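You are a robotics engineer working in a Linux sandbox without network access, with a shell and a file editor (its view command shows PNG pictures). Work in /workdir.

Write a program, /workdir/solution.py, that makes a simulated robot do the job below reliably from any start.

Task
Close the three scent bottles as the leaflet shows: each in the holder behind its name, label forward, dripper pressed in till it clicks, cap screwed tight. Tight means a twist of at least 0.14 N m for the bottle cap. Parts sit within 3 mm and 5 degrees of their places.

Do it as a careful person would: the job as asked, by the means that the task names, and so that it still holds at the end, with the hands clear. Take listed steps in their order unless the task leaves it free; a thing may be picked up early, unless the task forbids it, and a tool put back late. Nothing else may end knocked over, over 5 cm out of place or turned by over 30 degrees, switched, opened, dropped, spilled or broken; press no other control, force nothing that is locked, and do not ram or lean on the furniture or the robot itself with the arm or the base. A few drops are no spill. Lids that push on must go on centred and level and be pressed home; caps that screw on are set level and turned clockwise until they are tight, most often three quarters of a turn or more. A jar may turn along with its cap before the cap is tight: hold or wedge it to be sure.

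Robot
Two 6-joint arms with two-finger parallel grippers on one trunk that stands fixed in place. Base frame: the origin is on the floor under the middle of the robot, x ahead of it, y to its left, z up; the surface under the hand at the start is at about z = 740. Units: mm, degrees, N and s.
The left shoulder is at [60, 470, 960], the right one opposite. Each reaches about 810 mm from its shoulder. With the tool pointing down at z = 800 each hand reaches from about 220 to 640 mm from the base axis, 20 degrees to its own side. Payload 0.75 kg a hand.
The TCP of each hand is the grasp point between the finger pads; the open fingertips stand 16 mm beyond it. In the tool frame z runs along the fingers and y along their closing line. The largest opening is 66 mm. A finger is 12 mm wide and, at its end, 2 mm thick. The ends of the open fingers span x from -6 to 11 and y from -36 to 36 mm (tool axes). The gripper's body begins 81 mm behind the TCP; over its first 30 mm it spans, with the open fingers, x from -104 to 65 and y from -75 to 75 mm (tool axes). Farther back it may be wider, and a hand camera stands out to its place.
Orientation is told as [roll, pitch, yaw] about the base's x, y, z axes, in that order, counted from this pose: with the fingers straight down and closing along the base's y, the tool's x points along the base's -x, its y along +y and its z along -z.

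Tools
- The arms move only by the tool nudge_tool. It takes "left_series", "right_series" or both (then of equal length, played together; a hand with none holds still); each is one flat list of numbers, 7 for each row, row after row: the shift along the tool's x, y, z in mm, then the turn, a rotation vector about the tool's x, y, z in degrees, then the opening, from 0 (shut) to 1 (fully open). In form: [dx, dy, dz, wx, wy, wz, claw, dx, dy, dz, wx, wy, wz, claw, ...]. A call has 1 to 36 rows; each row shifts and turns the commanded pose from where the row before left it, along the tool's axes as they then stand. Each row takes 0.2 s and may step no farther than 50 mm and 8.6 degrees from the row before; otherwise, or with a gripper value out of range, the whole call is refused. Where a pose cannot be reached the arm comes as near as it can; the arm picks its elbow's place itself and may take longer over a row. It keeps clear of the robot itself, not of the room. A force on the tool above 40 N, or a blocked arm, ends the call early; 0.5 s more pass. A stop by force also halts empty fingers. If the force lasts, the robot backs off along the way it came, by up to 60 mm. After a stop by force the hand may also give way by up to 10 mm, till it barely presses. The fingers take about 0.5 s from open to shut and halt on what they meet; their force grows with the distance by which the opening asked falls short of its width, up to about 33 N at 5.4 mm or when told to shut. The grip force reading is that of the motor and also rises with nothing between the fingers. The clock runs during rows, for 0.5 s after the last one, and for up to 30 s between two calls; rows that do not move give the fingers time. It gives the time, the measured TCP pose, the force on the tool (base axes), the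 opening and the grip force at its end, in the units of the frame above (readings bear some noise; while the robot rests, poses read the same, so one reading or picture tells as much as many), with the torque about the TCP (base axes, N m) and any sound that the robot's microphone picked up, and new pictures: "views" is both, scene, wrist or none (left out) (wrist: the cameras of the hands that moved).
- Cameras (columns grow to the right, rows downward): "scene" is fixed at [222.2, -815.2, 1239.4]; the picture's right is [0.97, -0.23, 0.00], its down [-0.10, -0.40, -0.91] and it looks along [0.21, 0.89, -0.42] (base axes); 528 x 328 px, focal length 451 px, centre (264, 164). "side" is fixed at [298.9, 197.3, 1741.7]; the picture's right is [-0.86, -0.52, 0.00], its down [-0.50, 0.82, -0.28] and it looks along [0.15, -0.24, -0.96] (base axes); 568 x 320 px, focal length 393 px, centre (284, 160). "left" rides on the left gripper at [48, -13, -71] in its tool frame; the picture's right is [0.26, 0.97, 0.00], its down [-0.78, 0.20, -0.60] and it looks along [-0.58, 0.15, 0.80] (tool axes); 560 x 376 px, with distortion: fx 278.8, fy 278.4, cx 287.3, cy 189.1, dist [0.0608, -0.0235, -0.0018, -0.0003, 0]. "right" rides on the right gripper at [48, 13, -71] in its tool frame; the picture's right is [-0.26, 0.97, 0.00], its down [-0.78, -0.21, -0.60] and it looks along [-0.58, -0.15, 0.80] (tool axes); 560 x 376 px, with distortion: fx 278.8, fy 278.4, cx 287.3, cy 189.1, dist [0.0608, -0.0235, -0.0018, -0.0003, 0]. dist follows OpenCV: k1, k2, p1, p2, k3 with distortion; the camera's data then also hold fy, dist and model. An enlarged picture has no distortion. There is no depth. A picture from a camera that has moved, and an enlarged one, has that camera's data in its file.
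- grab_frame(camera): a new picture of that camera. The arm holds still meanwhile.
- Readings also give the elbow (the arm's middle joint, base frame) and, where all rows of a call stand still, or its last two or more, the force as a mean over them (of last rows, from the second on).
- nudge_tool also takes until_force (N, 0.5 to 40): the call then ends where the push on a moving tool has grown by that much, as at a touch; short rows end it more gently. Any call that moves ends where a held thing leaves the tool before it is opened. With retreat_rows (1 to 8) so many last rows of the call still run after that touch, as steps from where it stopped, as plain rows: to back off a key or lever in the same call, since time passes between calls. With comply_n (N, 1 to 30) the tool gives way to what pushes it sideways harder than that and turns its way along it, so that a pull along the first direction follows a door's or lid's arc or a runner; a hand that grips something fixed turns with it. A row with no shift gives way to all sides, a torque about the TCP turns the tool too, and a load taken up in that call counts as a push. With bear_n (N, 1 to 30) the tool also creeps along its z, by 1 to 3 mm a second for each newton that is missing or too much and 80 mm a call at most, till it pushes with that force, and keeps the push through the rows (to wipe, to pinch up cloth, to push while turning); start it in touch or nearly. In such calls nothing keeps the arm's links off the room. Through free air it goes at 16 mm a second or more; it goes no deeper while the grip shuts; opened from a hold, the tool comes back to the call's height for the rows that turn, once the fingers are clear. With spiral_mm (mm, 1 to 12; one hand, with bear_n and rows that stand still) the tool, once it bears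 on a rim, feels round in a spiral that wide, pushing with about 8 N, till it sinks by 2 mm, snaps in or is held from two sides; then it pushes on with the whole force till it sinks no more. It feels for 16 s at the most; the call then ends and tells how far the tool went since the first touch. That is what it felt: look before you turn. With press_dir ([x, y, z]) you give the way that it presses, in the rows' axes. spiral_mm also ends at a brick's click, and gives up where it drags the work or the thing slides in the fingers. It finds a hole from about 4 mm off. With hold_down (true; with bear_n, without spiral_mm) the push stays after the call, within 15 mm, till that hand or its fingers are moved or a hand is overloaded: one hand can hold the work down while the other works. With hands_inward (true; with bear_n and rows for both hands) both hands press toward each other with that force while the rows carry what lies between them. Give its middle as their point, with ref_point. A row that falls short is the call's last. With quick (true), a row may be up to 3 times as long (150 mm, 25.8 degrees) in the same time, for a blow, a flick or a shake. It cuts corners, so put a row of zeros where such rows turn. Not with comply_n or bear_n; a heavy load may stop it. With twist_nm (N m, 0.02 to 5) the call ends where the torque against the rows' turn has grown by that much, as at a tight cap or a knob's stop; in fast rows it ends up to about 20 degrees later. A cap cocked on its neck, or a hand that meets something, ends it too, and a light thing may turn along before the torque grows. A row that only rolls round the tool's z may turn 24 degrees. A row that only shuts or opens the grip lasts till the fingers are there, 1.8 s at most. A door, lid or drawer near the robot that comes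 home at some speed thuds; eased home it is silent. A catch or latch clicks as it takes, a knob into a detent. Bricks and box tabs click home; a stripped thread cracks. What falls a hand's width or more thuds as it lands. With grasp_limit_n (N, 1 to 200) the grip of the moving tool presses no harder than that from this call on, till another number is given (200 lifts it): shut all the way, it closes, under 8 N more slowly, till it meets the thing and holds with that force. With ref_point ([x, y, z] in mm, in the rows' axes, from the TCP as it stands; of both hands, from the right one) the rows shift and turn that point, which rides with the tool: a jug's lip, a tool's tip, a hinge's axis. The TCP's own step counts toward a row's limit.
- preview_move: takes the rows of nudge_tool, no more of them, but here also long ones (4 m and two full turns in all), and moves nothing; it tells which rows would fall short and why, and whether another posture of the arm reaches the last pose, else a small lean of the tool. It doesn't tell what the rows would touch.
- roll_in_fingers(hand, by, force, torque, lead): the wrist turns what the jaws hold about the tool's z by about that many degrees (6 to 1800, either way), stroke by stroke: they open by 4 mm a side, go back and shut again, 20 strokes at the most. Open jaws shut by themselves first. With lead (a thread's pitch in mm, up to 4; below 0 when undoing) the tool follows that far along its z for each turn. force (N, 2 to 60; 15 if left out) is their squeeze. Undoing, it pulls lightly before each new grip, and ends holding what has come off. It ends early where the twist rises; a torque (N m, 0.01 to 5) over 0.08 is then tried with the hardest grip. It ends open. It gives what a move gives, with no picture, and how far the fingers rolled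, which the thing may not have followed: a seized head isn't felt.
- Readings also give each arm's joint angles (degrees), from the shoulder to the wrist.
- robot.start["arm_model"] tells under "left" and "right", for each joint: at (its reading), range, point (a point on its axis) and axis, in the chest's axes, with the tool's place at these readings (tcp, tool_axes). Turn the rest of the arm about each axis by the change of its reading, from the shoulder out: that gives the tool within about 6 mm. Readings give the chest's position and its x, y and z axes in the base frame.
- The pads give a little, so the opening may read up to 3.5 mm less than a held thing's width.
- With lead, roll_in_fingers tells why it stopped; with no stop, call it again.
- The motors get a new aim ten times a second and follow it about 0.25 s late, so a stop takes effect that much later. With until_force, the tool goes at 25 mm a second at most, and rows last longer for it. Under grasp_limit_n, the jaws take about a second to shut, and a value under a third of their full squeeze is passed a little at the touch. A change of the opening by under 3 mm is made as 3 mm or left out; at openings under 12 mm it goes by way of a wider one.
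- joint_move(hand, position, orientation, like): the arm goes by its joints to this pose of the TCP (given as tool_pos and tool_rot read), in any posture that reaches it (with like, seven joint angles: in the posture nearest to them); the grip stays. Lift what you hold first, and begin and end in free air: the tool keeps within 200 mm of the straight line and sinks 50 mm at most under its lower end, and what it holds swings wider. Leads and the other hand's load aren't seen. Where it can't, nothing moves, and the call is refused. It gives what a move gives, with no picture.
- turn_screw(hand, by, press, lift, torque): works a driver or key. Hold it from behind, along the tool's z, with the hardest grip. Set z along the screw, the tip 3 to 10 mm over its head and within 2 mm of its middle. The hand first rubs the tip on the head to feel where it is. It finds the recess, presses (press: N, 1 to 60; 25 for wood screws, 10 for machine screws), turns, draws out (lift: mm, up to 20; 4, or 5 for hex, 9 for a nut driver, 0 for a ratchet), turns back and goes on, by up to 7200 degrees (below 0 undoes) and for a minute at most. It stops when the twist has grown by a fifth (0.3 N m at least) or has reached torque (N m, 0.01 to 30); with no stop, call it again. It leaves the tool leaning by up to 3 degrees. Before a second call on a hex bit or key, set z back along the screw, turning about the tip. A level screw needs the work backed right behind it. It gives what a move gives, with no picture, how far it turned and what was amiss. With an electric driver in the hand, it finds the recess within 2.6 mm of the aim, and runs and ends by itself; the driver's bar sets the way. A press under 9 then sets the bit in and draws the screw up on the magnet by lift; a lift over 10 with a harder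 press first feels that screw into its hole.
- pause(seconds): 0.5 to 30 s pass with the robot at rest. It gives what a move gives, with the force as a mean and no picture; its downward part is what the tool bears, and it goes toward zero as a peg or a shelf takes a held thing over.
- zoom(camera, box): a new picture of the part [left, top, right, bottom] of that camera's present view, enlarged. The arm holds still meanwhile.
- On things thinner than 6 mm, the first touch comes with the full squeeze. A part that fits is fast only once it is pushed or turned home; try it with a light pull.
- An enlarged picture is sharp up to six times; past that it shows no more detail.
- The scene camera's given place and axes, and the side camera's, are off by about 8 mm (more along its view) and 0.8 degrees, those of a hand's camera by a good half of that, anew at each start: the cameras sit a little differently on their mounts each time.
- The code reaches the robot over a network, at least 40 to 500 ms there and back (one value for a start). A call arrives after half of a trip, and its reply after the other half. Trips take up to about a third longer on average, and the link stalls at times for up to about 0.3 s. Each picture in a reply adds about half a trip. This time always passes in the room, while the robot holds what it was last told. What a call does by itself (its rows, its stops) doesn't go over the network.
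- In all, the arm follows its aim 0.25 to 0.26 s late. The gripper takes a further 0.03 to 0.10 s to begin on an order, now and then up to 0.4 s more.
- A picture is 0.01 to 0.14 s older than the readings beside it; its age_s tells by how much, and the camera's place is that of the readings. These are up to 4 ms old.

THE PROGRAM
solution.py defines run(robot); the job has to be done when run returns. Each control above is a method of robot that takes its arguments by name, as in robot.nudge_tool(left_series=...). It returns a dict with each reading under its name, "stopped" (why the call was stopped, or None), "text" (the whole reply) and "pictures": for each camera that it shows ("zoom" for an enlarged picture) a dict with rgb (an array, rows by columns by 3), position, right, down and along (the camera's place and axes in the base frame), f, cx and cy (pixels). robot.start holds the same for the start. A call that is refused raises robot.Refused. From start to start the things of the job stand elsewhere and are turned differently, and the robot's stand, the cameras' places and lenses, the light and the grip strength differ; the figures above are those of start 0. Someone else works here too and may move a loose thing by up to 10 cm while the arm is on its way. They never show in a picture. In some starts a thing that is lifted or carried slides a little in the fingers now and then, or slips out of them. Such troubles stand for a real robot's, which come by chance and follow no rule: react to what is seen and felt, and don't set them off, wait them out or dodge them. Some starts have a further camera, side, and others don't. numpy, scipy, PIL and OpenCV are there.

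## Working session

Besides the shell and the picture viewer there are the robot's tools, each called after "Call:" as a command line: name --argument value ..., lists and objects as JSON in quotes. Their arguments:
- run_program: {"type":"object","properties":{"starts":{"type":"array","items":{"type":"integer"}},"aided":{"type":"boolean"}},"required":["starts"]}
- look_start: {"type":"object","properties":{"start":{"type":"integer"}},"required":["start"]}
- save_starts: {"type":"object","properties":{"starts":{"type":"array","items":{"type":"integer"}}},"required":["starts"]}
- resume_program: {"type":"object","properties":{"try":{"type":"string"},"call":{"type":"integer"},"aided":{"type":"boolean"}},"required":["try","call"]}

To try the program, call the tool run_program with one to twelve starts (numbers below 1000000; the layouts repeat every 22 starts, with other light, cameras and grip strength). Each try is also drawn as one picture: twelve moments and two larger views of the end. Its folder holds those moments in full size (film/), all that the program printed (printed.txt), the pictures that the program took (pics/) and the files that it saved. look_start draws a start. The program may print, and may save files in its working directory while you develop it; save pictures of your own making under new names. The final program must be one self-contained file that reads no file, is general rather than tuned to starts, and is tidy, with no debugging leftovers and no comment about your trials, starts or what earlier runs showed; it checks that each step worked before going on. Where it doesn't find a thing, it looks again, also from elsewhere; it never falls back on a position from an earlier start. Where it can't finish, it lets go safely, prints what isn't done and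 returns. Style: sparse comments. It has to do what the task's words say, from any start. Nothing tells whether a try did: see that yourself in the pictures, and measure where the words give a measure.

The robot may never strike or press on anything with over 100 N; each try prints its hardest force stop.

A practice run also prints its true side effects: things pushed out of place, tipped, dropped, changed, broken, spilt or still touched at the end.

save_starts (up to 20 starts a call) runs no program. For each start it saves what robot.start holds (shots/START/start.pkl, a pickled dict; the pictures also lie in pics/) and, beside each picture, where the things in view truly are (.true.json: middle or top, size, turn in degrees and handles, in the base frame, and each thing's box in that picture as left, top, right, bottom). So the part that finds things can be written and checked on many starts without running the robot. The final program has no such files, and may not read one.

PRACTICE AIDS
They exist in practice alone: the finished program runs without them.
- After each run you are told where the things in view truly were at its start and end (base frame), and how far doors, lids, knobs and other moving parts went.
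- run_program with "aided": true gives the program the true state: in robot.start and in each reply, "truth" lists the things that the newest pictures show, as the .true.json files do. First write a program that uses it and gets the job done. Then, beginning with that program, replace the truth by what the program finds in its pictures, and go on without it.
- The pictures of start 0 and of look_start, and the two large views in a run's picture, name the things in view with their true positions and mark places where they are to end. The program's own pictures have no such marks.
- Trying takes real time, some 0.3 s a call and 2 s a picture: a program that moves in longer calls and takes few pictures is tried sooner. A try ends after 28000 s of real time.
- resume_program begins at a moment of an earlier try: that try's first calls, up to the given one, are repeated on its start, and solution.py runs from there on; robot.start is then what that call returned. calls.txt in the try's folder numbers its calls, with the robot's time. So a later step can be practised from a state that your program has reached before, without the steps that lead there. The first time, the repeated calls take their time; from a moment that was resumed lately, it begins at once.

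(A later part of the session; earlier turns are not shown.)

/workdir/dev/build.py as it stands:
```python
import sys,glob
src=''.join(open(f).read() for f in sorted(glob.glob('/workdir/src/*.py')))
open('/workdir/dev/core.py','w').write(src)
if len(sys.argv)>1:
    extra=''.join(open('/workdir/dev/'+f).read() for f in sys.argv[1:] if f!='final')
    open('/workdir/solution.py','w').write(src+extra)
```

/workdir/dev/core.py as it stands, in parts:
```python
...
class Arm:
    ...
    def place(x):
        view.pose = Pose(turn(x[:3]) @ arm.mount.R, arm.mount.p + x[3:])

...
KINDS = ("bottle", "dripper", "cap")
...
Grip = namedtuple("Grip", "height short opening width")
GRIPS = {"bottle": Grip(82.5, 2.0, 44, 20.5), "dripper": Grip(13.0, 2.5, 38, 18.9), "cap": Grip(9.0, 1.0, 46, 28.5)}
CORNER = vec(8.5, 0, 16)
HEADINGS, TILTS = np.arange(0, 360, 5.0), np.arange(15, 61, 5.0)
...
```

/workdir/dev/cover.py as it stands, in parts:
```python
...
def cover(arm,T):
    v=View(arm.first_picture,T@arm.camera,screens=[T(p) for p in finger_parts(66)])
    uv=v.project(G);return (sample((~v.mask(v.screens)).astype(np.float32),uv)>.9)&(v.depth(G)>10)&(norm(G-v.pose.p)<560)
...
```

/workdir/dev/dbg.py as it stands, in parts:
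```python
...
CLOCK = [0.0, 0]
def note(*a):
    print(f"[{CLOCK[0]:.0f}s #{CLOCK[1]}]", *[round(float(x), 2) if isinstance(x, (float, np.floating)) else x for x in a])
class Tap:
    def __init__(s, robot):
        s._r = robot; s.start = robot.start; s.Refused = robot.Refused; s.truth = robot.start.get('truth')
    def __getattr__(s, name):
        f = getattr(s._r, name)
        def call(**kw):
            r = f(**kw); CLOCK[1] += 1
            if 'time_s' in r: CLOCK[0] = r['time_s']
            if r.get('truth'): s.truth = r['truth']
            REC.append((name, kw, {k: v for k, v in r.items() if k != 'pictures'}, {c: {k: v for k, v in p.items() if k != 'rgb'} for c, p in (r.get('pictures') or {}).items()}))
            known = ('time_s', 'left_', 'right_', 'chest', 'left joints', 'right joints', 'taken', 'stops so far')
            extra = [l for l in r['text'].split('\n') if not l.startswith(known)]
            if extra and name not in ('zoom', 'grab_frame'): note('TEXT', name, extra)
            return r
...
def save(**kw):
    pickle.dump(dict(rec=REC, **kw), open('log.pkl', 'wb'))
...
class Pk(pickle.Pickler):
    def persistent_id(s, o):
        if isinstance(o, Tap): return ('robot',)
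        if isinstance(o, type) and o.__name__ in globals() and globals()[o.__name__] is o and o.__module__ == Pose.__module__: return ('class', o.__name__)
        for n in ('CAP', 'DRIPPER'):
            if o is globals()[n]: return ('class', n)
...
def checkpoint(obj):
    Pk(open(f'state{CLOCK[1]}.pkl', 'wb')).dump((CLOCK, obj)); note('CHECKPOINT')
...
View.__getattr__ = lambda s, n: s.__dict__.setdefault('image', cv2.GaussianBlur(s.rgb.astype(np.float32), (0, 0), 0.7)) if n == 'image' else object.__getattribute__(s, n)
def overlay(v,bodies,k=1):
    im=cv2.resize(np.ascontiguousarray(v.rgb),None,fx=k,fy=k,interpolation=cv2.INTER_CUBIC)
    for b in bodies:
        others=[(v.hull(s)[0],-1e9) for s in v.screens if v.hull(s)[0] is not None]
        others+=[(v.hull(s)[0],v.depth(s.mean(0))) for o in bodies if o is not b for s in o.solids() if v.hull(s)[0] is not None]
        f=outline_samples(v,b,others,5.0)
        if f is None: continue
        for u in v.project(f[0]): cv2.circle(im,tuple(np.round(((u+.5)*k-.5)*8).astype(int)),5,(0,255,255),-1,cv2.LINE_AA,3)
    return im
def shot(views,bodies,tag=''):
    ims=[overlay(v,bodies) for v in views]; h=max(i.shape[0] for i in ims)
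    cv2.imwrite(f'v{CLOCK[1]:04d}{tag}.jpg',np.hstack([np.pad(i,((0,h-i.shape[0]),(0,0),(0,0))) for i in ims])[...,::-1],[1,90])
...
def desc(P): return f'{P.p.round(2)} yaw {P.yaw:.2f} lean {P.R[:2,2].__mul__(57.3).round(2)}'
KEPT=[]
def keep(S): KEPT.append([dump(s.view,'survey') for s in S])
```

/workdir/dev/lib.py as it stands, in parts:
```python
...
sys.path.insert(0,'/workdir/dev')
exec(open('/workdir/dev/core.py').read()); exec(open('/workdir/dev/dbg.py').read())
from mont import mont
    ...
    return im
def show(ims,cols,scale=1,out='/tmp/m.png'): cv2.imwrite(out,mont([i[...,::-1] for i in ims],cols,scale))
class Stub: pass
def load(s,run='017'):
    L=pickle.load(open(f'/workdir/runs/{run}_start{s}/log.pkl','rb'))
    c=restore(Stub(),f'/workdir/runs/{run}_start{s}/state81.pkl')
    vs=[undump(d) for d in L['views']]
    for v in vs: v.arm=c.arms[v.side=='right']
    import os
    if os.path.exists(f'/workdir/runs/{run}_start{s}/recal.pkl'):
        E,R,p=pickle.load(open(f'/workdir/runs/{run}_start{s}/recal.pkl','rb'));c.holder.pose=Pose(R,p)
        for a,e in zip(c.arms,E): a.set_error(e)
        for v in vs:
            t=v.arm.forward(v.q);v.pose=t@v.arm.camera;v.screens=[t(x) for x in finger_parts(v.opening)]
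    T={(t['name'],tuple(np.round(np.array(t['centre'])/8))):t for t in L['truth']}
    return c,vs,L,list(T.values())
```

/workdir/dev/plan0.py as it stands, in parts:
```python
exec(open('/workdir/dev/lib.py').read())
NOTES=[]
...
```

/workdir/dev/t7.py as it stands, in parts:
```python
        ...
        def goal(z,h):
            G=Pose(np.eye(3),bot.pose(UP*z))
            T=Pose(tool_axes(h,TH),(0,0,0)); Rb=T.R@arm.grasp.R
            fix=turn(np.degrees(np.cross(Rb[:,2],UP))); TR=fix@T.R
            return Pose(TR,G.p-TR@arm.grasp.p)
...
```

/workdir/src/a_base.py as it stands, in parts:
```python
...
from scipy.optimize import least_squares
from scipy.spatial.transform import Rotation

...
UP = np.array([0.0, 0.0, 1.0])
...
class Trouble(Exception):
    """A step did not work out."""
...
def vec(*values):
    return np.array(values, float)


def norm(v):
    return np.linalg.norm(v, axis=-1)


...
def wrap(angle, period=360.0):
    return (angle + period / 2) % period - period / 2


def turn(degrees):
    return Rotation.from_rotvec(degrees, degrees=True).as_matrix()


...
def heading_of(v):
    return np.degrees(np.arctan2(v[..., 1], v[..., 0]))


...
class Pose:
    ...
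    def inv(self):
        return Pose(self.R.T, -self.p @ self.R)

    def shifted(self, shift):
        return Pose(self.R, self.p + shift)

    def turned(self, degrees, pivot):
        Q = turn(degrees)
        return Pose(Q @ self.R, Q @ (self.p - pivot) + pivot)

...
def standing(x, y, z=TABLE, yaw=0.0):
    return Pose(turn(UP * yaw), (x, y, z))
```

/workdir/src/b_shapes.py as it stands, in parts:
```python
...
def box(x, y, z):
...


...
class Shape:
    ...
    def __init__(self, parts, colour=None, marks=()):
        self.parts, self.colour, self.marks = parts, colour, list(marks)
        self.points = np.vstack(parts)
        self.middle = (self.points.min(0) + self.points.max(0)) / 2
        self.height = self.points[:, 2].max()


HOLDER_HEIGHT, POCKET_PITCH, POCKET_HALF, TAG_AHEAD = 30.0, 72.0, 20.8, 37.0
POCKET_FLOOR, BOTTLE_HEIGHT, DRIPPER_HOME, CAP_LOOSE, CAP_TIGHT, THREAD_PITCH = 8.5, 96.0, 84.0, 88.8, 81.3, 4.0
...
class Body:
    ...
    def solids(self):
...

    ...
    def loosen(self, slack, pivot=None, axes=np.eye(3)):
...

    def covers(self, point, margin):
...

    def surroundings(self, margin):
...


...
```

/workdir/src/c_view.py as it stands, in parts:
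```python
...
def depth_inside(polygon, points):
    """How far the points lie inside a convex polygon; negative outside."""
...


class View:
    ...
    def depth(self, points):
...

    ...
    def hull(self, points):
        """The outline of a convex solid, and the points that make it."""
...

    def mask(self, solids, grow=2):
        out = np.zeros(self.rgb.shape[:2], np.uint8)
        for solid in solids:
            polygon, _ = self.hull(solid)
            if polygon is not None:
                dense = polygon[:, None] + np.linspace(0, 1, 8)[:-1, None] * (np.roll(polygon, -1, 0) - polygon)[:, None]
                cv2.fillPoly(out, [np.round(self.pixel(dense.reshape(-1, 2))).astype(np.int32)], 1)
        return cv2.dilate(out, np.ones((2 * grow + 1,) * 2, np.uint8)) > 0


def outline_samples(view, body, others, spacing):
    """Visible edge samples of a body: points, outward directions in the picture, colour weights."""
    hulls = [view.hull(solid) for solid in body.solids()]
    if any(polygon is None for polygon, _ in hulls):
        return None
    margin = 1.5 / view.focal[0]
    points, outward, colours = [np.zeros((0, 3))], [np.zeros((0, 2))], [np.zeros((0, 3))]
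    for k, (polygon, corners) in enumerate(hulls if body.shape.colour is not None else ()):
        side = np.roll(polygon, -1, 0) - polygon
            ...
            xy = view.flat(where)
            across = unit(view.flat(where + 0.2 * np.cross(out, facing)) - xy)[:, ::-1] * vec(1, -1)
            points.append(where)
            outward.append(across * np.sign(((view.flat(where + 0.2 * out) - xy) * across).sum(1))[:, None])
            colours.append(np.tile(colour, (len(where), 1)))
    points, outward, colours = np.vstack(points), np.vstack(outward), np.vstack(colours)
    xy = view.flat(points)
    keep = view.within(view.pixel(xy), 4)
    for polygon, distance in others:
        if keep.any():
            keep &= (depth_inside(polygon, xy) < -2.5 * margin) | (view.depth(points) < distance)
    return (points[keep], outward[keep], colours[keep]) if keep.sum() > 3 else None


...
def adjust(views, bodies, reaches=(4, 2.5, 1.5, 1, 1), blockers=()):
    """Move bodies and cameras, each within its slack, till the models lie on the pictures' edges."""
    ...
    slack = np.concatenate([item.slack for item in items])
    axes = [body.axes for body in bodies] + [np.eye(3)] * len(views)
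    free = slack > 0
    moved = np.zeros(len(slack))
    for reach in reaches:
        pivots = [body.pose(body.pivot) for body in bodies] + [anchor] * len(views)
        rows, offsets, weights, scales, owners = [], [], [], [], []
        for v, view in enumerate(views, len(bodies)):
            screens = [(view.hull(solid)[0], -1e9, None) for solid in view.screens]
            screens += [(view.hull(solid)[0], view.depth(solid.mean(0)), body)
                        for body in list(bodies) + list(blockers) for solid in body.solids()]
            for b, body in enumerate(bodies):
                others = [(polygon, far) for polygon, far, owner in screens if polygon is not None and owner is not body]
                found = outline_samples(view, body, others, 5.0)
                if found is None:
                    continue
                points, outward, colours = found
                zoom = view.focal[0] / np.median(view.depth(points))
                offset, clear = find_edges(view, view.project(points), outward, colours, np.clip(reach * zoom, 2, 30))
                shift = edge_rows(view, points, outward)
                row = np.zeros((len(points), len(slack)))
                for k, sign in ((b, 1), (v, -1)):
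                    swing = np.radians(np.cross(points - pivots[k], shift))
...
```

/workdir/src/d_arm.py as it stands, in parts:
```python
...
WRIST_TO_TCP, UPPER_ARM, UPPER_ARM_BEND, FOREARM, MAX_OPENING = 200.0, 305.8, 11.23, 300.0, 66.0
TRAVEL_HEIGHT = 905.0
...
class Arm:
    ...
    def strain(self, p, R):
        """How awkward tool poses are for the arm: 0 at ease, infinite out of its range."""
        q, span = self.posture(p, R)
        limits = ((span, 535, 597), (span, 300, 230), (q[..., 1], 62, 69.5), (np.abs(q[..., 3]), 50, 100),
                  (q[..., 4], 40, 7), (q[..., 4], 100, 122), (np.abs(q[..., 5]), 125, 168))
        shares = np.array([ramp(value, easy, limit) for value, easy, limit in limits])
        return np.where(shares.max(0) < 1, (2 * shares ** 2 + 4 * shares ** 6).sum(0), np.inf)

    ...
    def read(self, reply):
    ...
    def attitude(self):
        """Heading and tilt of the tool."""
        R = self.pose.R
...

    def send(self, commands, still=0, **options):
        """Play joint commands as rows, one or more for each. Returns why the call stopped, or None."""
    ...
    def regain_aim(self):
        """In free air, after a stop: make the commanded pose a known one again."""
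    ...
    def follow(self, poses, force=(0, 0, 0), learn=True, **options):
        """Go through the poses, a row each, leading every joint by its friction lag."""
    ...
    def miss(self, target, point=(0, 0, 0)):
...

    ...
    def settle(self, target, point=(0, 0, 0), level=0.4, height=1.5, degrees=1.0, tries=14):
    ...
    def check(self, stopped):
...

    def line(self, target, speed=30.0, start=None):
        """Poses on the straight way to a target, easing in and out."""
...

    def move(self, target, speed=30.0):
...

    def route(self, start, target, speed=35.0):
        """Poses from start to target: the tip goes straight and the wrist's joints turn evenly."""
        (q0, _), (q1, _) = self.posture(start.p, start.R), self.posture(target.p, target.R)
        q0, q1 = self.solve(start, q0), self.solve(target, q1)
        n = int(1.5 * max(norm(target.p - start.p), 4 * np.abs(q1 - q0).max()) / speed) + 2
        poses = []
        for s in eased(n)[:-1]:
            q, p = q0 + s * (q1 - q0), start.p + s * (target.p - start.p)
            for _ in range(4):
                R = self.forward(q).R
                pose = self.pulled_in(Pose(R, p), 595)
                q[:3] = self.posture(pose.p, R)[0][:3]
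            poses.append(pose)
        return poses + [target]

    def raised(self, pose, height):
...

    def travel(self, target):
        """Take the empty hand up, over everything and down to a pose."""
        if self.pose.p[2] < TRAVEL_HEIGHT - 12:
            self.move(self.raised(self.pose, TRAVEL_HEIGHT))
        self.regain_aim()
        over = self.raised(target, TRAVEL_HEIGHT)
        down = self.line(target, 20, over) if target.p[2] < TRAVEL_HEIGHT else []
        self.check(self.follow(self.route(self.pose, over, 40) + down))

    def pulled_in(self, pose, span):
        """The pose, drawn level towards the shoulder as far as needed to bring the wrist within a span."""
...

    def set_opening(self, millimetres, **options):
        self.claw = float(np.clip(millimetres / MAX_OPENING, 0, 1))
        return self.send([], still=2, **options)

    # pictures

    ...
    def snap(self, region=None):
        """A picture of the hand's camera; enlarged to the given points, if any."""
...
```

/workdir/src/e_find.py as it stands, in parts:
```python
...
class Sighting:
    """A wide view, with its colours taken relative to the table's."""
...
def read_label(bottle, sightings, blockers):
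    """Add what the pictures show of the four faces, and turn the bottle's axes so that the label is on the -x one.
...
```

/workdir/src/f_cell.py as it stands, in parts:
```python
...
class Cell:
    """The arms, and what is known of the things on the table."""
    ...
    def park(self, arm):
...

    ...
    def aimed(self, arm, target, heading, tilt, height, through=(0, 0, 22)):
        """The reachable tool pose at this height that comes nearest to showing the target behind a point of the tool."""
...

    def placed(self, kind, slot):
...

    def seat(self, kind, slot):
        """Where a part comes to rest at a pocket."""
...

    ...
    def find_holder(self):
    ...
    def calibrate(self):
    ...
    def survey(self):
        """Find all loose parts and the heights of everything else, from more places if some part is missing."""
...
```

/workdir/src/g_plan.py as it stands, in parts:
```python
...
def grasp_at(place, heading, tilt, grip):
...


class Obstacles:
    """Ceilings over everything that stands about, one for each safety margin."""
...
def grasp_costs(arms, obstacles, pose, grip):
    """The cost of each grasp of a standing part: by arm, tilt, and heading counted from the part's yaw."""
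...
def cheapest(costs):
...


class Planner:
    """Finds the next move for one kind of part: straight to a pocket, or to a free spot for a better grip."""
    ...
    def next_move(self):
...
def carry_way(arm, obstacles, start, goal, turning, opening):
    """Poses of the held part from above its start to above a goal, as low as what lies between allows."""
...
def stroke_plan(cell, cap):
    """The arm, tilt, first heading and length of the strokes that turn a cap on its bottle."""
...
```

```bash
cd /workdir && python3 - <<'E'
p='src/a_base.py';s=open(p).read()
s=s.replace("from scipy.spatial.transform","from scipy.spatial import ConvexHull\nfrom scipy.spatial.transform")
open(p,'w').write(s)

p='src/b_shapes.py';s=open(p).read()
s=s.replace('''        self.points = np.vstack(parts)
''','''        self.points = np.vstack(parts)
        self.planes = [np.unique(ConvexHull(part).equations.round(3), axis=0) for part in parts]
''')
open(p,'w').write(s)

p='src/c_view.py';s=open(p).read()
s=s.replace('''    def mask(self, solids''','''    def covers(self, bodies):
        """All that may hide an edge: outline, the planes that face the camera, and owner."""
        found = [(self.hull(solid)[0], np.zeros((0, 4)), None) for solid in self.screens]
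        for body in bodies:
            for solid, planes in zip(body.solids(), body.shape.planes):
                normals = planes[:, :3] @ body.pose.R.T
                planes = np.c_[normals, planes[:, 3] - normals @ body.pose.p]
                found.append((self.hull(solid)[0], planes[planes @ np.r_[self.pose.p, 1] > 0], body))
        return [cover for cover in found if cover[0] is not None]

    def mask(self, solids''')
s=s.replace("def outline_samples(view, body, others, spacing):","def outline_samples(view, body, covers, spacing=5.0):")
s=s.replace('''    for polygon, distance in others:
        if keep.any():
            keep &= (depth_inside(polygon, xy) < -2.5 * margin) | (view.depth(points) < distance)
''','''    for polygon, planes, owner in covers:
        if owner is not body and keep.any():
            keep &= (depth_inside(polygon, xy) < -2.5 * margin) | (points @ planes[:, :3].T + planes[:, 3] > 0).any(1)
''')
s=s.replace('''            screens = [(view.hull(solid)[0], -1e9, None) for solid in view.screens]
            screens += [(view.hull(solid)[0], view.depth(solid.mean(0)), body)
                        for body in list(bodies) + list(blockers) for solid in body.solids()]
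            for b, body in enumerate(bodies):
                others = [(polygon, far) for polygon, far, owner in screens if polygon is not None and owner is not body]
                found = outline_samples(view, body, others, 5.0)
''','''            covers = view.covers([*bodies, *blockers])
            for b, body in enumerate(bodies):
                found = outline_samples(view, body, covers)
''')
open(p,'w').write(s)

p='src/d_arm.py';s=open(p).read()
s=s.replace("(np.abs(q[..., 5]), 125, 168)","(np.abs(q[..., 5]), 90, 168)")
s=s.replace("self.move(self.raised(self.pose, TRAVEL_HEIGHT))","self.move(self.raised(self.pose, TRAVEL_HEIGHT), 15)")
s=s.replace('''    def route(self''','''    def lower(self, target, point, push=4.0):
        """Go down through a pose till the tool rests on something. Returns how far above the pose that is."""
        gap, stalls = -self.miss(target, point)[0][2], 0
        while gap > -6 and stalls < 2:
            step = target.shifted(UP * max(gap - 6, min(gap, 0) - 2))
            self.check(self.follow(self.line(step, 2.5), -UP * push * stalls, learn=False))
            shift = self.miss(target, point)[0]
            gap, stalls = -shift[2], stalls + 1 if gap + shift[2] < 0.6 else 0
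            note("lower", shift, stalls, self.force)
        return gap

    def relax(self):
        self.send([self.q.copy()])

    def route(self''')
s=s.replace('''        self.claw = float(np.clip(millimetres / MAX_OPENING, 0, 1))
        return self.send([], still=2, **options)''','''        claw = float(np.clip(millimetres / MAX_OPENING, 0, 1))
        if abs(claw - self.claw) > 0.01 or abs(self.opening - millimetres) > 3:
            self.claw = claw
            self.send([], still=2, **options)''')
open(p,'w').write(s)

p='dev/dbg.py';s=open(p).read()
a=s.index("        others=[(v.hull");b=s.index("        if f is None")
s=s[:a]+"        f=outline_samples(v,b,v.covers(bodies))\n"+s[b:]
s=s.replace("known = ('time_s',","known = ('time_s',")
open(p,'w').write(s)
p='dev/lib.py';s=open(p).read()
a=s.index("def overlay");b=s.index("def show")
s=s[:a]+s[b:]
open(p,'w').write(s)

open('src/h_work.py','w').write('''# ---------------------------------------------------------------- the job

# How far above its seat a part is clear of what it goes into, and how far above it may rest when it is in.
ENTRY = {"bottle": HOLDER_HEIGHT - POCKET_FLOOR, "dripper": BOTTLE_HEIGHT - DRIPPER_HOME, "cap": 16.0}
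RESTING = {"bottle": 3.5, "dripper": 6.0, "cap": 2.5}
NUDGES = ((0, 0), (0, 0), (1.3, 0), (-1.3, 0), (0, 1.3), (0, -1.3))
NOZZLE_GRIP = Grip(19.2, 0.5, 28, 6.0)
GRIP_FORCE, TIGHT_TWIST = 40, 0.22
BOTTLE_TOP = box((-24, 24), (-24, 24), (58, 130))


class Worker:
    def __init__(self, cell):
        self.cell = cell

    # looking

    def look(self, arm, part, doubt):
        """Measure a part's place afresh; doubt is how far off (mm) it may be."""
        if part.slot is not None and part.kind != "bottle":
            return self.gauge(arm, part, doubt)
        view = arm.snap(part.surroundings(8 + doubt))
        before = part.pose
        part.loosen((0, 0, min(doubt, 4) * (part.kind == "bottle"), doubt, doubt, min(doubt, 1.5)))
        adjust([view], [part], (doubt + 2, doubt / 2 + 1.5, 2, 1.5, 1, 1), self.cell.others(part))
        note("look", part.kind, desc(part.pose), "moved", part.pose.p - before.p, part.match, part.seen)
        shot([view], [part])
        if part.match < 0.45 or part.seen < 20:
            raise Trouble(f"a {part.kind} is not where it was")

    def gauge(self, arm, part, doubt):
        """Measure a dripper or cap together with the bottle that it sits on."""
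        bottle = self.cell.placed("bottle", part.slot)
        view = arm.snap(bottle.pose(BOTTLE_TOP))
        part.pose = standing(*bottle.pose(UP * self.height(part)), part.pose.yaw)
        camera, view.slack = view.pose, vec(0, 0, 0, 2, 2, 1)
        bottle.loosen((0, 0, 2, 0, 0, 0))
        part.loosen((1, 1, 0, 0.2, 0.2, 3))
        adjust([view], [part, bottle], (doubt + 2, 2.5, 1.5, 1, 0.7), self.cell.others(slot=part.slot))
        shot([view], [part, bottle])
        for body in self.cell.parts:
            if body.slot == part.slot:
                body.pose = body.pose.shifted(camera.p - view.pose.p)
        note("gauge", part.kind, self.height(part), desc(part.pose), camera.p - view.pose.p, part.match, part.seen, bottle.match)
        if part.match < 0.4:
            raise Trouble(f"a {part.kind} is not on its bottle")

    def height(self, part):
        return part.pose.p[2] - self.cell.placed("bottle", part.slot).pose.p[2]

    def check_grip(self, arm, bottle=None):
        """Measure how the held part sits in the fingers, and with it the bottle that it goes onto."""
        part = arm.held
        pose = arm.pose @ arm.grasp
        corners = pose(box(*zip(part.shape.points.min(0) - 12, part.shape.points.max(0) + 12)))
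        view = arm.snap(corners if bottle is None else np.vstack([corners, bottle.pose(BOTTLE_TOP)]))
        if abs(arm.opening - GRIPS[part.kind].width) > 3.5:
            raise Trouble(f"a {part.kind} is not in the fingers as it should be")
        part.pose = arm.pose @ arm.grasp
        part.loosen((0.6, 5, 3 * (part.kind == "bottle"), 2, 0.4, 2), arm.grasp.inv()(CORNER), turn(UP * arm.attitude[0]))
        bodies = [part]
        if bottle:
            bottle.loosen((0, 0, 2, 1.5, 1.5, 0.6))
            bodies += [bottle]
        adjust([view], bodies, (5, 3, 2, 1.5, 1, 0.7), self.cell.others(*bodies))
        note("grip", part.kind, desc(part.pose), "slid", part.pose.p - arm.pose(arm.grasp.p), part.match, part.seen, arm.opening, arm.grip, *([bottle.pose.p, bottle.match] if bottle else []))
        shot([view], bodies)
        if part.match < 0.4:
            raise Trouble(f"a {part.kind} has shifted in the fingers")
        arm.grasp = arm.pose.inv() @ part.pose

    def label_agrees(self, move):
        """Read a bottle's label from close by before it goes to a pocket."""
        cell, arm, bottle = self.cell, move.arm, move.part
        cell.travel(arm, cell.aimed(arm, bottle.centre, move.heading, min(move.tilt, 30), TRAVEL_HEIGHT, (20, 0, 16)))
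        arm.set_opening(MAX_OPENING)
        self.look(arm, bottle, 6)
        yaw = bottle.pose.yaw
        read_label(bottle, [Sighting(arm.snap(), cell.holder)], cell.others(bottle))
        same_face = abs(wrap(bottle.pose.yaw - yaw)) < 45
        bottle.doubtful = same_face and bottle.scent is None
        return same_face and bottle.scent == cell.order[move.slot]

    # handling

    def close_in(self, arm, part, heading, tilt, grip):
        """With the open fingers round a part, bring them to the grip's place."""
        for _ in range(3):
            self.look(arm, part, 2)
            p, R = grasp_at(part.pose.p, heading, tilt, grip)
            shift, _ = arm.miss(Pose(R, p), CORNER)
            level, height = (0.8, 0.5) if part.kind == "dripper" else (1.2, 1.0)
            if norm(shift[:2]) > 1.6 * level or abs(shift[2]) > 1.6 * height:
                arm.settle(Pose(R, p), CORNER, level, height, 1.2)
            if norm(shift) < 3:
                break

    def reach(self, arm, part, heading, tilt, grip):
        """Bring the open fingers down round a standing part."""
        def target(above):
            p, R = grasp_at(part.pose.p + UP * above, heading, tilt, grip)
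            return Pose(R, p)

        above = part.shape.height - grip.height + 16
        self.cell.travel(arm, target(above))
        arm.set_opening(grip.opening)
        self.look(arm, part, 6)
        if norm(arm.miss(target(above), CORNER)[0][:2]) > 3:
            arm.move(target(above), 6)
        arm.move(target(1), 6)
        self.close_in(arm, part, heading, tilt, grip)

    def take(self, arm, part):
        arm.set_opening(0, grasp_limit_n=GRIP_FORCE)
        grasp = arm.pose.inv() @ part.pose
        arm.held, arm.grasp = part, grasp.shifted(vec(0, -grasp(UP * GRIPS[part.kind].height)[1], 0))
        self.origin = part.pose
        self.check_grip(arm)
        arm.move(arm.pose.shifted(UP * 14), 4)
        self.check_grip(arm)

    def carry(self, arm, goal):
        part, hold = arm.held, arm.grasp.inv()
        start = standing(*arm.pose(arm.grasp.p), (arm.pose @ arm.grasp).yaw)
        first, last = (wrap(heading_of(np.cross((pose @ hold).R[:, 1], UP)) + 45 * arm.sign) for pose in (start, goal))
        obstacles = Obstacles(self.cell.relief, self.cell.others(part))
        way = [arm.pulled_in(pose @ hold, 599) for pose in carry_way(arm, obstacles, start, goal, last - first, arm.opening)]
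        arm.check(arm.follow(arm.line(way[0], 12) + way + arm.line(goal @ hold, 8, way[-1])))

    def release(self, arm, opening):
        arm.relax()
        arm.set_opening(opening)
        arm.held = None

    def set_down(self, arm, goal):
        part = arm.held
        self.carry(arm, goal.shifted(UP * 16))
        self.check_grip(arm)
        arm.move(goal.shifted(UP * 7) @ arm.grasp.inv(), 4)
        arm.settle(goal.shifted(UP * 7) @ arm.grasp.inv(), arm.grasp.p, 2, 3, 1)
        if arm.lower(goal @ arm.grasp.inv(), arm.grasp.p, 2) > 7:
            raise Trouble(f"something is in the way of a {part.kind}")
        part.pose = standing(*arm.pose(arm.grasp.p), goal.yaw)
        self.release(arm, GRIPS[part.kind].opening)
        self.look(arm, part, 3)
        part.doubtful = False

    def insert(self, arm, slot, yaw):
        """Bring the held part into its pocket or onto its bottle, till it rests there."""
        part, cell = arm.held, self.cell
        bottle, entry = cell.placed("bottle", slot), ENTRY[part.kind]

        def target(above, nudge=(0, 0)):
            return standing(*(cell.seat(part.kind, slot).p + np.r_[nudge, above]), yaw) @ arm.grasp.inv()

        self.carry(arm, standing(*(cell.seat(part.kind, slot).p + UP * (entry + 15)), yaw))
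        for nudge in NUDGES:
            self.check_grip(arm, bottle)
            arm.move(target(entry + 5, nudge), 3)
            for attempt in range(4):
                arm.settle(target(entry + 5, nudge), arm.grasp.p, 0.4, 2, 0.8)
                self.check_grip(arm, bottle)
                shift, twist = arm.miss(target(entry + 5, nudge), arm.grasp.p)
                if norm(shift[:2]) < 0.6 + 0.2 * attempt and norm(twist) < 1.5 and shift[2] < 4:
                    break
            gap = arm.lower(target(0, nudge), arm.grasp.p)
            note("inserted", part.kind, gap)
            if gap < RESTING[part.kind]:
                part.pose, part.slot = standing(*(cell.seat(part.kind, slot).p + UP * gap), yaw), slot
                return
            arm.move(target(entry + 12), 4)
        raise Trouble(f"a {part.kind} would not go in")

    def transfer(self, move):
        arm, part = move.arm, move.part
        note("MOVE", part.kind, desc(part.pose), move.cost, arm.side, wrap(move.heading), move.tilt, desc(move.goal), move.slot)
        if part.kind == "bottle" and move.slot is not None and not self.label_agrees(move):
            return
        self.reach(arm, part, move.heading, move.tilt, GRIPS[part.kind])
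        self.take(arm, part)
        if move.slot is None:
            return self.set_down(arm, move.goal)
        arm.sounds = ""
        self.insert(arm, move.slot, move.goal.yaw)
        if part.kind == "dripper":
            return self.press(arm, part, GRIPS["dripper"])
        self.release(arm, GRIPS[part.kind].opening)
        if part.kind == "bottle":
            self.check_seated(arm, part)

    # making fast

    def check_seated(self, arm, bottle):
        self.look(arm, bottle, 3)
        off = self.cell.seat("bottle", bottle.slot).inv() @ bottle.pose
        note("seated", desc(off))
        if np.abs(off.p).max() > 3 or abs(off.yaw) > 5:
            raise Trouble("a bottle does not sit in its pocket")
        bottle.home = True

    def press(self, arm, dripper, grip):
        """Push the gripped dripper down, harder and harder, till it clicks."""
        target = arm.pose.shifted(-UP * (max(self.height(dripper) - DRIPPER_HOME, 0) + 1))
        for force in (6, 12, 18, 24, 30):
            if "snap" in arm.sounds or "click" in arm.sounds or arm.follow([target] * 3, -UP * force, learn=False):
                break
            note("press", force, arm.pose.p - target.p, arm.force, arm.sounds)
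        clicked = "snap" in arm.sounds or "click" in arm.sounds
        self.release(arm, grip.opening)
        self.look(arm, dripper, 2)
        dripper.home = self.height(dripper) < DRIPPER_HOME + (1.0 if clicked else 0.4 if grip is NOZZLE_GRIP else -1)

    def press_again(self, dripper):
        """Press on the dripper's flange from above, with its nozzle between the fingertips."""
        obstacles = Obstacles(self.cell.relief, self.cell.others(slot=dripper.slot))
        a, t, g = cheapest(grasp_costs(self.cell.arms, obstacles, standing(*dripper.pose.p), NOZZLE_GRIP))
        arm = self.cell.arms[a]
        self.reach(arm, dripper, HEADINGS[g], TILTS[t], NOZZLE_GRIP)
        arm.set_opening(0, grasp_limit_n=8)
        arm.sounds = ""
        self.press(arm, dripper, NOZZLE_GRIP)

    def stroke(self, arm, cap, length, free):
        """Turn the gripped cap clockwise, step by step. Returns the most twist felt beyond that of free running."""
        start, most = arm.pose, 0.0
        for step, angle in enumerate(np.arange(0, length - 4, 8.0)):
            poses = [start.turned(-UP * a, cap.pose.p).shifted(-UP * THREAD_PITCH * a / 360) for a in angle + vec(3, 6, 8)]
            arm.check(arm.follow(poses, -UP * 3, learn=False))
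            felt = free.setdefault(step, [0.12])
            most = max(most, arm.torque[2] - np.median(felt))
            trace(arm.torque[2])
            if self.height(cap) > CAP_TIGHT + 2:
                felt.append(arm.torque[2])
            elif most > TIGHT_TWIST:
                break
        note("stroke", self.height(cap), most, traced(), arm.opening, arm.grip, arm.pose(CORNER) - poses[-1](CORNER))
        return most

    def screw(self, cap):
        """Turn a cap stroke by stroke till the twist rises, twice, with the cap down on its bottle."""
        grip = GRIPS["cap"]
        arm, tilt, first, length = stroke_plan(self.cell, cap)
        self.reach(arm, cap, first, tilt, grip)
        free, firm, idle, lowest = {}, 0, 0.0, self.height(cap)
        while idle < 450:
            angle = length if self.height(cap) > CAP_TIGHT + 1.2 else min(length, 40)
            arm.set_opening(0, grasp_limit_n=GRIP_FORCE)
            if abs(arm.opening - grip.width) > 3:
                raise Trouble("the cap is not between the fingers")
            twist = self.stroke(arm, cap, angle, free)
            self.release(arm, grip.opening)
            headings = np.linspace(first + wrap(arm.attitude[0] - first), first, int(angle / 7) + 2)[1:]
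            arm.check(arm.follow([Pose(R, p) for p, R in zip(*grasp_at(cap.pose.p, headings, tilt, grip))]))
            self.close_in(arm, cap, first, tilt, grip)
            idle, lowest = (0.0, self.height(cap)) if self.height(cap) < lowest - 0.5 else (idle + angle, lowest)
            firm += self.height(cap) < CAP_TIGHT + 1 and twist > (TIGHT_TWIST if idle < 200 else 0.15)
            if firm == 2:
                cap.home = True
                return
        raise Trouble("a cap does not go down on its thread")

    # the whole

    def step(self, kind):
        """Do the next thing for a kind of part."""
        part = next((p for p in self.cell.parts if p.kind == kind and p.slot is not None and not p.home), None)
        if part is None:
            self.transfer(Planner(self.cell, kind).next_move())
        elif kind == "cap":
            self.screw(part)
        elif kind == "dripper":
            self.press_again(part)
        else:
            raise Trouble("todo")

    def let_go(self):
        """Put back whatever is held, open the hands and lift them clear."""
        for arm in self.cell.arms:
            if arm.held and arm.held.slot is None and arm.opening > GRIPS[arm.held.kind].width - 6:
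                arm.move(arm.pose.shifted(UP * 15), 5)
                arm.regain_aim()
                self.set_down(arm, self.origin)
            self.release(arm, max(arm.opening, 44))

    def missing(self, kind):
        return [slot for slot in range(3) if not getattr(self.cell.placed(kind, slot), "home", False)]

    def work(self):
        cell, troubles = self.cell, 0
        for kind in KINDS:
            for _ in range(25):
                if not self.missing(kind):
                    break
                try:
                    checkpoint(self)
                    if cell.relief is None:
                        cell.survey()
                    self.step(kind)
                except Trouble as trouble:
                    note("TROUBLE", trouble)
                    troubles += 1
                    if troubles > 4:
                        raise
                    self.let_go()
                    cell.relief = None


def run(robot):
    cell = Cell(robot)
    worker = Worker(cell)
    try:
        cell.find_holder()
        cell.calibrate()
        worker.work()
    except Trouble as trouble:
        print("Stopped:", trouble)
    for arm in cell.arms:
        cell.park(arm)
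    print({kind: worker.missing(kind) for kind in KINDS})
''')
p='dev/dbg.py';s=open(p).read()
s=s.replace("def note(*a):\n    print(","LOG=[]\ndef note(*a):\n    import io;f=io.StringIO();_note(f,*a);open('notes.txt','a').write(f.getvalue())\n    if a[0] in('TROUBLE',): print(f.getvalue()[:200],end='')\ndef _note(f,*a):\n    print(")
s=s.replace("else x for x in a])","else x for x in a],file=f)")
s+='''TR=[]
def trace(x): TR.append(int(round(100*x)))
def traced():
    t=list(TR);TR.clear();return t
'''
s=s.replace("if isinstance(o, Tap): return ('robot',)","if isinstance(o, Tap): return ('robot',)")
open(p,'w').write(s)
open('dev/full.py','w').write('''_run=run
def run(robot):
    robot=Tap(robot)
    try: _run(robot)
    except Exception: print(traceback.format_exc()[-900:])
    print('end',CLOCK)
    save(kept=KEPT)
''')
E
python3 dev/build.py dbg.py full.py; python3 dev/plan0.py 22; sed -n 1,12p dev/dbg.py
```

```text
import pickle, time, traceback
np.set_printoptions(precision=2, suppress=True, linewidth=220)
REC = []
CLOCK = [0.0, 0]
LOG=[]
def note(*a):
    import io;f=io.StringIO();_note(f,*a);open('notes.txt','a').write(f.getvalue())
    if a[0] in('TROUBLE',): print(f.getvalue()[:200],end='')
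def _note(f,*a):
    print(f"[{CLOCK[0]:.0f}s #{CLOCK[1]}]", *[round(float(x), 2) if isinstance(x, (float, np.floating)) else x for x in a],file=f)
class Tap:
    def __init__(s, robot):Traceback (most recent call last):
  File "/workdir/dev/plan0.py", line 6, in <module>
    for kind in KINDS: c.parts+=find_parts(kind,3,S,(230,720),(y-400,y+400),c.others())
                                ~~~~~~~~~~^^^^^^^^^^^^^^^^^^^^^^^^^^^^^^^^^^^^^^^^^^^^^
  File "<string>", line 989, in find_parts
  File "<string>", line 942, in fit_part
  File "<string>", line 409, in adjust
  File "<string>", line 319, in covers
AttributeError: 'Shape' object has no attribute 'planes'
```

```bash
cd /workdir && sed -i "s/^    vs=\[undump(d) for d in L\['views'\]\]/    c.holder.shape=holder_shape(c.order);vs=[undump(d) for d in L['views']]/" dev/lib.py && python3 dev/plan0.py 22
```

```text
22 -33
  [0.6 L t30 -13>-25 0 z44 s0.3][0.7 R t30 65>40 2 z44 s0.6][6.0 L t40 -36>-100 [415  37] z44 s0.9][0.6 R t30 80>65 1 z44 s0.5]
  [0.3 L t30 -25>-40 0 z118 s0.2][0.3 R t25 -35>20 2 z118 s0.0][0.5 R t30 0>60 1 z118 s0.4]
  [0.3 R t20 30>35 2 z130 s0.1](2.6 R t25 85/90)[1.1 R t30 100>60 1 z130 s0.5](5.0 R t30 80/75)[3.9 R t40 -40>60 0 z132 s1.5](3.9 L t35 -5/75)
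  6s
```

Call:
run_program --starts '[44,45]' --aided true

```text
start 44: the program ran to its end; ended at 2099 s after 1799 calls; force stops 7, the hardest at 46 N; side effects: none; picture: runs/018_start44/film.png
truly, at the start (base frame, mm): spearmint scent bottle middle [539.0, 193.0, 788.0], turned -77.0 degrees; eucalyptus scent bottle middle [631.0, 71.0, 788.0], turned -12.0 degrees; rosemary scent bottle middle [351.0, 125.0, 788.0], turned -63.0 degrees; dripper middle [405.0, -26.0, 752.0], turned -77.0 degrees; bottle cap middle [388.0, -213.0, 755.0], turned 76.0 degrees; dripper middle [344.0, -68.0, 752.0], turned 115.0 degrees; bottle cap middle [554.0, -212.0, 755.0], turned 72.0 degrees; dripper middle [489.0, -237.0, 752.0], turned 102.0 degrees; bottle cap middle [507.0, -283.0, 755.0], turned 104.0 degrees; foot cup middle [448.0, -410.0, 752.0], turned -86.0 degrees; square tube middle [618.0, -330.0, 790.0], turned -87.0 degrees; pattern screen middle [543.0, -395.0, 750.0], turned -96.0 degrees; notched rail middle [423.0, 355.0, 750.0], turned -90.0 degrees; notched rail middle [475.0, 355.0, 750.0], turned -90.0 degrees
truly, at the end (base frame, mm): spearmint scent bottle middle [538.0, 42.0, 796.0], turned -92.0 degrees; eucalyptus scent bottle middle [538.0, -30.0, 796.0], turned -92.0 degrees; rosemary scent bottle middle [538.0, -102.0, 796.0], turned -92.0 degrees; dripper middle [538.0, -30.0, 844.0], turned -13.0 degrees; bottle cap middle [538.0, -30.0, 844.0], turned 13.0 degrees; dripper middle [538.0, 42.0, 844.0], turned 94.0 degrees; bottle cap middle [538.0, -102.0, 844.0], turned 12.0 degrees; dripper middle [538.0, -101.0, 844.0], turned 151.0 degrees; bottle cap middle [538.0, 42.0, 844.0], turned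 -172.0 degrees; notched rail middle [423.0, 355.0, 750.0], turned -90.0 degrees; light slat middle [448.0, 478.0, 749.0], turned 0.0 degrees; foot cup middle [448.0, -410.0, 752.0], turned -86.0 degrees; light slat middle [448.0, 526.0, 749.0], turned 0.0 degrees; notched rail middle [475.0, 355.0, 750.0], turned -90.0 degrees; dark slat middle [448.0, 574.0, 749.0], turned 0.0 degrees; pattern screen middle [543.0, -395.0, 750.0], turned -96.0 degrees
[915s #830] TROUBLE a dripper is not on its bottle
[1122s #1004] TROUBLE a dripper is not on its bottle
[1451s #1256] TROUBLE a cap is not where it was
{'bottle': [], 'dripper': [], 'cap': []}
end [2098.9, 1799]

start 45: the program ran to its end; ended at 2121 s after 1468 calls; force stops 0; side effects: none; picture: runs/018_start45/film.png
truly, at the start (base frame, mm): spearmint scent bottle middle [544.0, 81.0, 788.0], turned -74.0 degrees; eucalyptus scent bottle middle [617.0, 36.0, 788.0], turned -96.0 degrees; rosemary scent bottle middle [396.0, -74.0, 788.0], turned -65.0 degrees; dripper middle [422.0, -140.0, 752.0], turned 75.0 degrees; bottle cap middle [382.0, -209.0, 755.0], turned 73.0 degrees; dripper middle [433.0, -219.0, 752.0], turned 75.0 degrees; bottle cap middle [476.0, -274.0, 755.0], turned -91.0 degrees; dripper middle [404.0, -329.0, 752.0], turned 77.0 degrees; bottle cap middle [553.0, -373.0, 755.0], turned 124.0 degrees; foot cup middle [448.0, -510.0, 752.0], turned -86.0 degrees; notched rail middle [423.0, 255.0, 750.0], turned -90.0 degrees; notched rail middle [475.0, 255.0, 750.0], turned -90.0 degrees; square tube middle [618.0, -430.0, 790.0], turned -87.0 degrees; pattern screen middle [543.0, -495.0, 750.0], turned -96.0 degrees; light slat middle [448.0, 378.0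, 749.0], turned 0.0 degrees; light slat middle [448.0, 426.0, 749.0], turned 0.0 degrees
truly, at the end (base frame, mm): spearmint scent bottle middle [538.0, -58.0, 796.0], turned -90.0 degrees; eucalyptus scent bottle middle [537.0, -130.0, 796.0], turned -90.0 degrees; rosemary scent bottle middle [538.0, -202.0, 796.0], turned -90.0 degrees; dripper middle [538.0, -58.0, 844.0], turned 152.0 degrees; bottle cap middle [538.0, -202.0, 844.0], turned 28.0 degrees; dripper middle [537.0, -130.0, 844.0], turned 90.0 degrees; bottle cap middle [537.0, -130.0, 844.0], turned -179.0 degrees; dripper middle [538.0, -202.0, 844.0], turned -14.0 degrees; bottle cap middle [553.0, -373.0, 755.0], turned 124.0 degrees; light slat middle [448.0, 426.0, 749.0], turned 0.0 degrees; light slat middle [448.0, 378.0, 749.0], turned 0.0 degrees; dark slat middle [448.0, 474.0, 749.0], turned 0.0 degrees; foot cup middle [448.0, -510.0, 752.0], turned -86.0 degrees; notched rail middle [423.0, 255.0, 750.0], turned -90.0 degrees; notched rail middle [475.0, 255.0, 750.0], turned -90.0 degrees; pattern screen middle [543.0, -495.0, 750.0], turned -96.0 degrees
[1022s #694] TROUBLE a cap does not go down on its thread
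[1608s #1119] TROUBLE a cap does not go down on its thread
[1760s #1216] TROUBLE a cap does not go down on its thread
[1915s #1319] TROUBLE a cap does not go down on its thread
[2115s #1466] TROUBLE a cap does not go down on its thread
Stopped: a cap does not go down on its thread
{'bottle': [], 'dripper': [], 'cap': [0, 2]}
end [2121.1, 1468]
```

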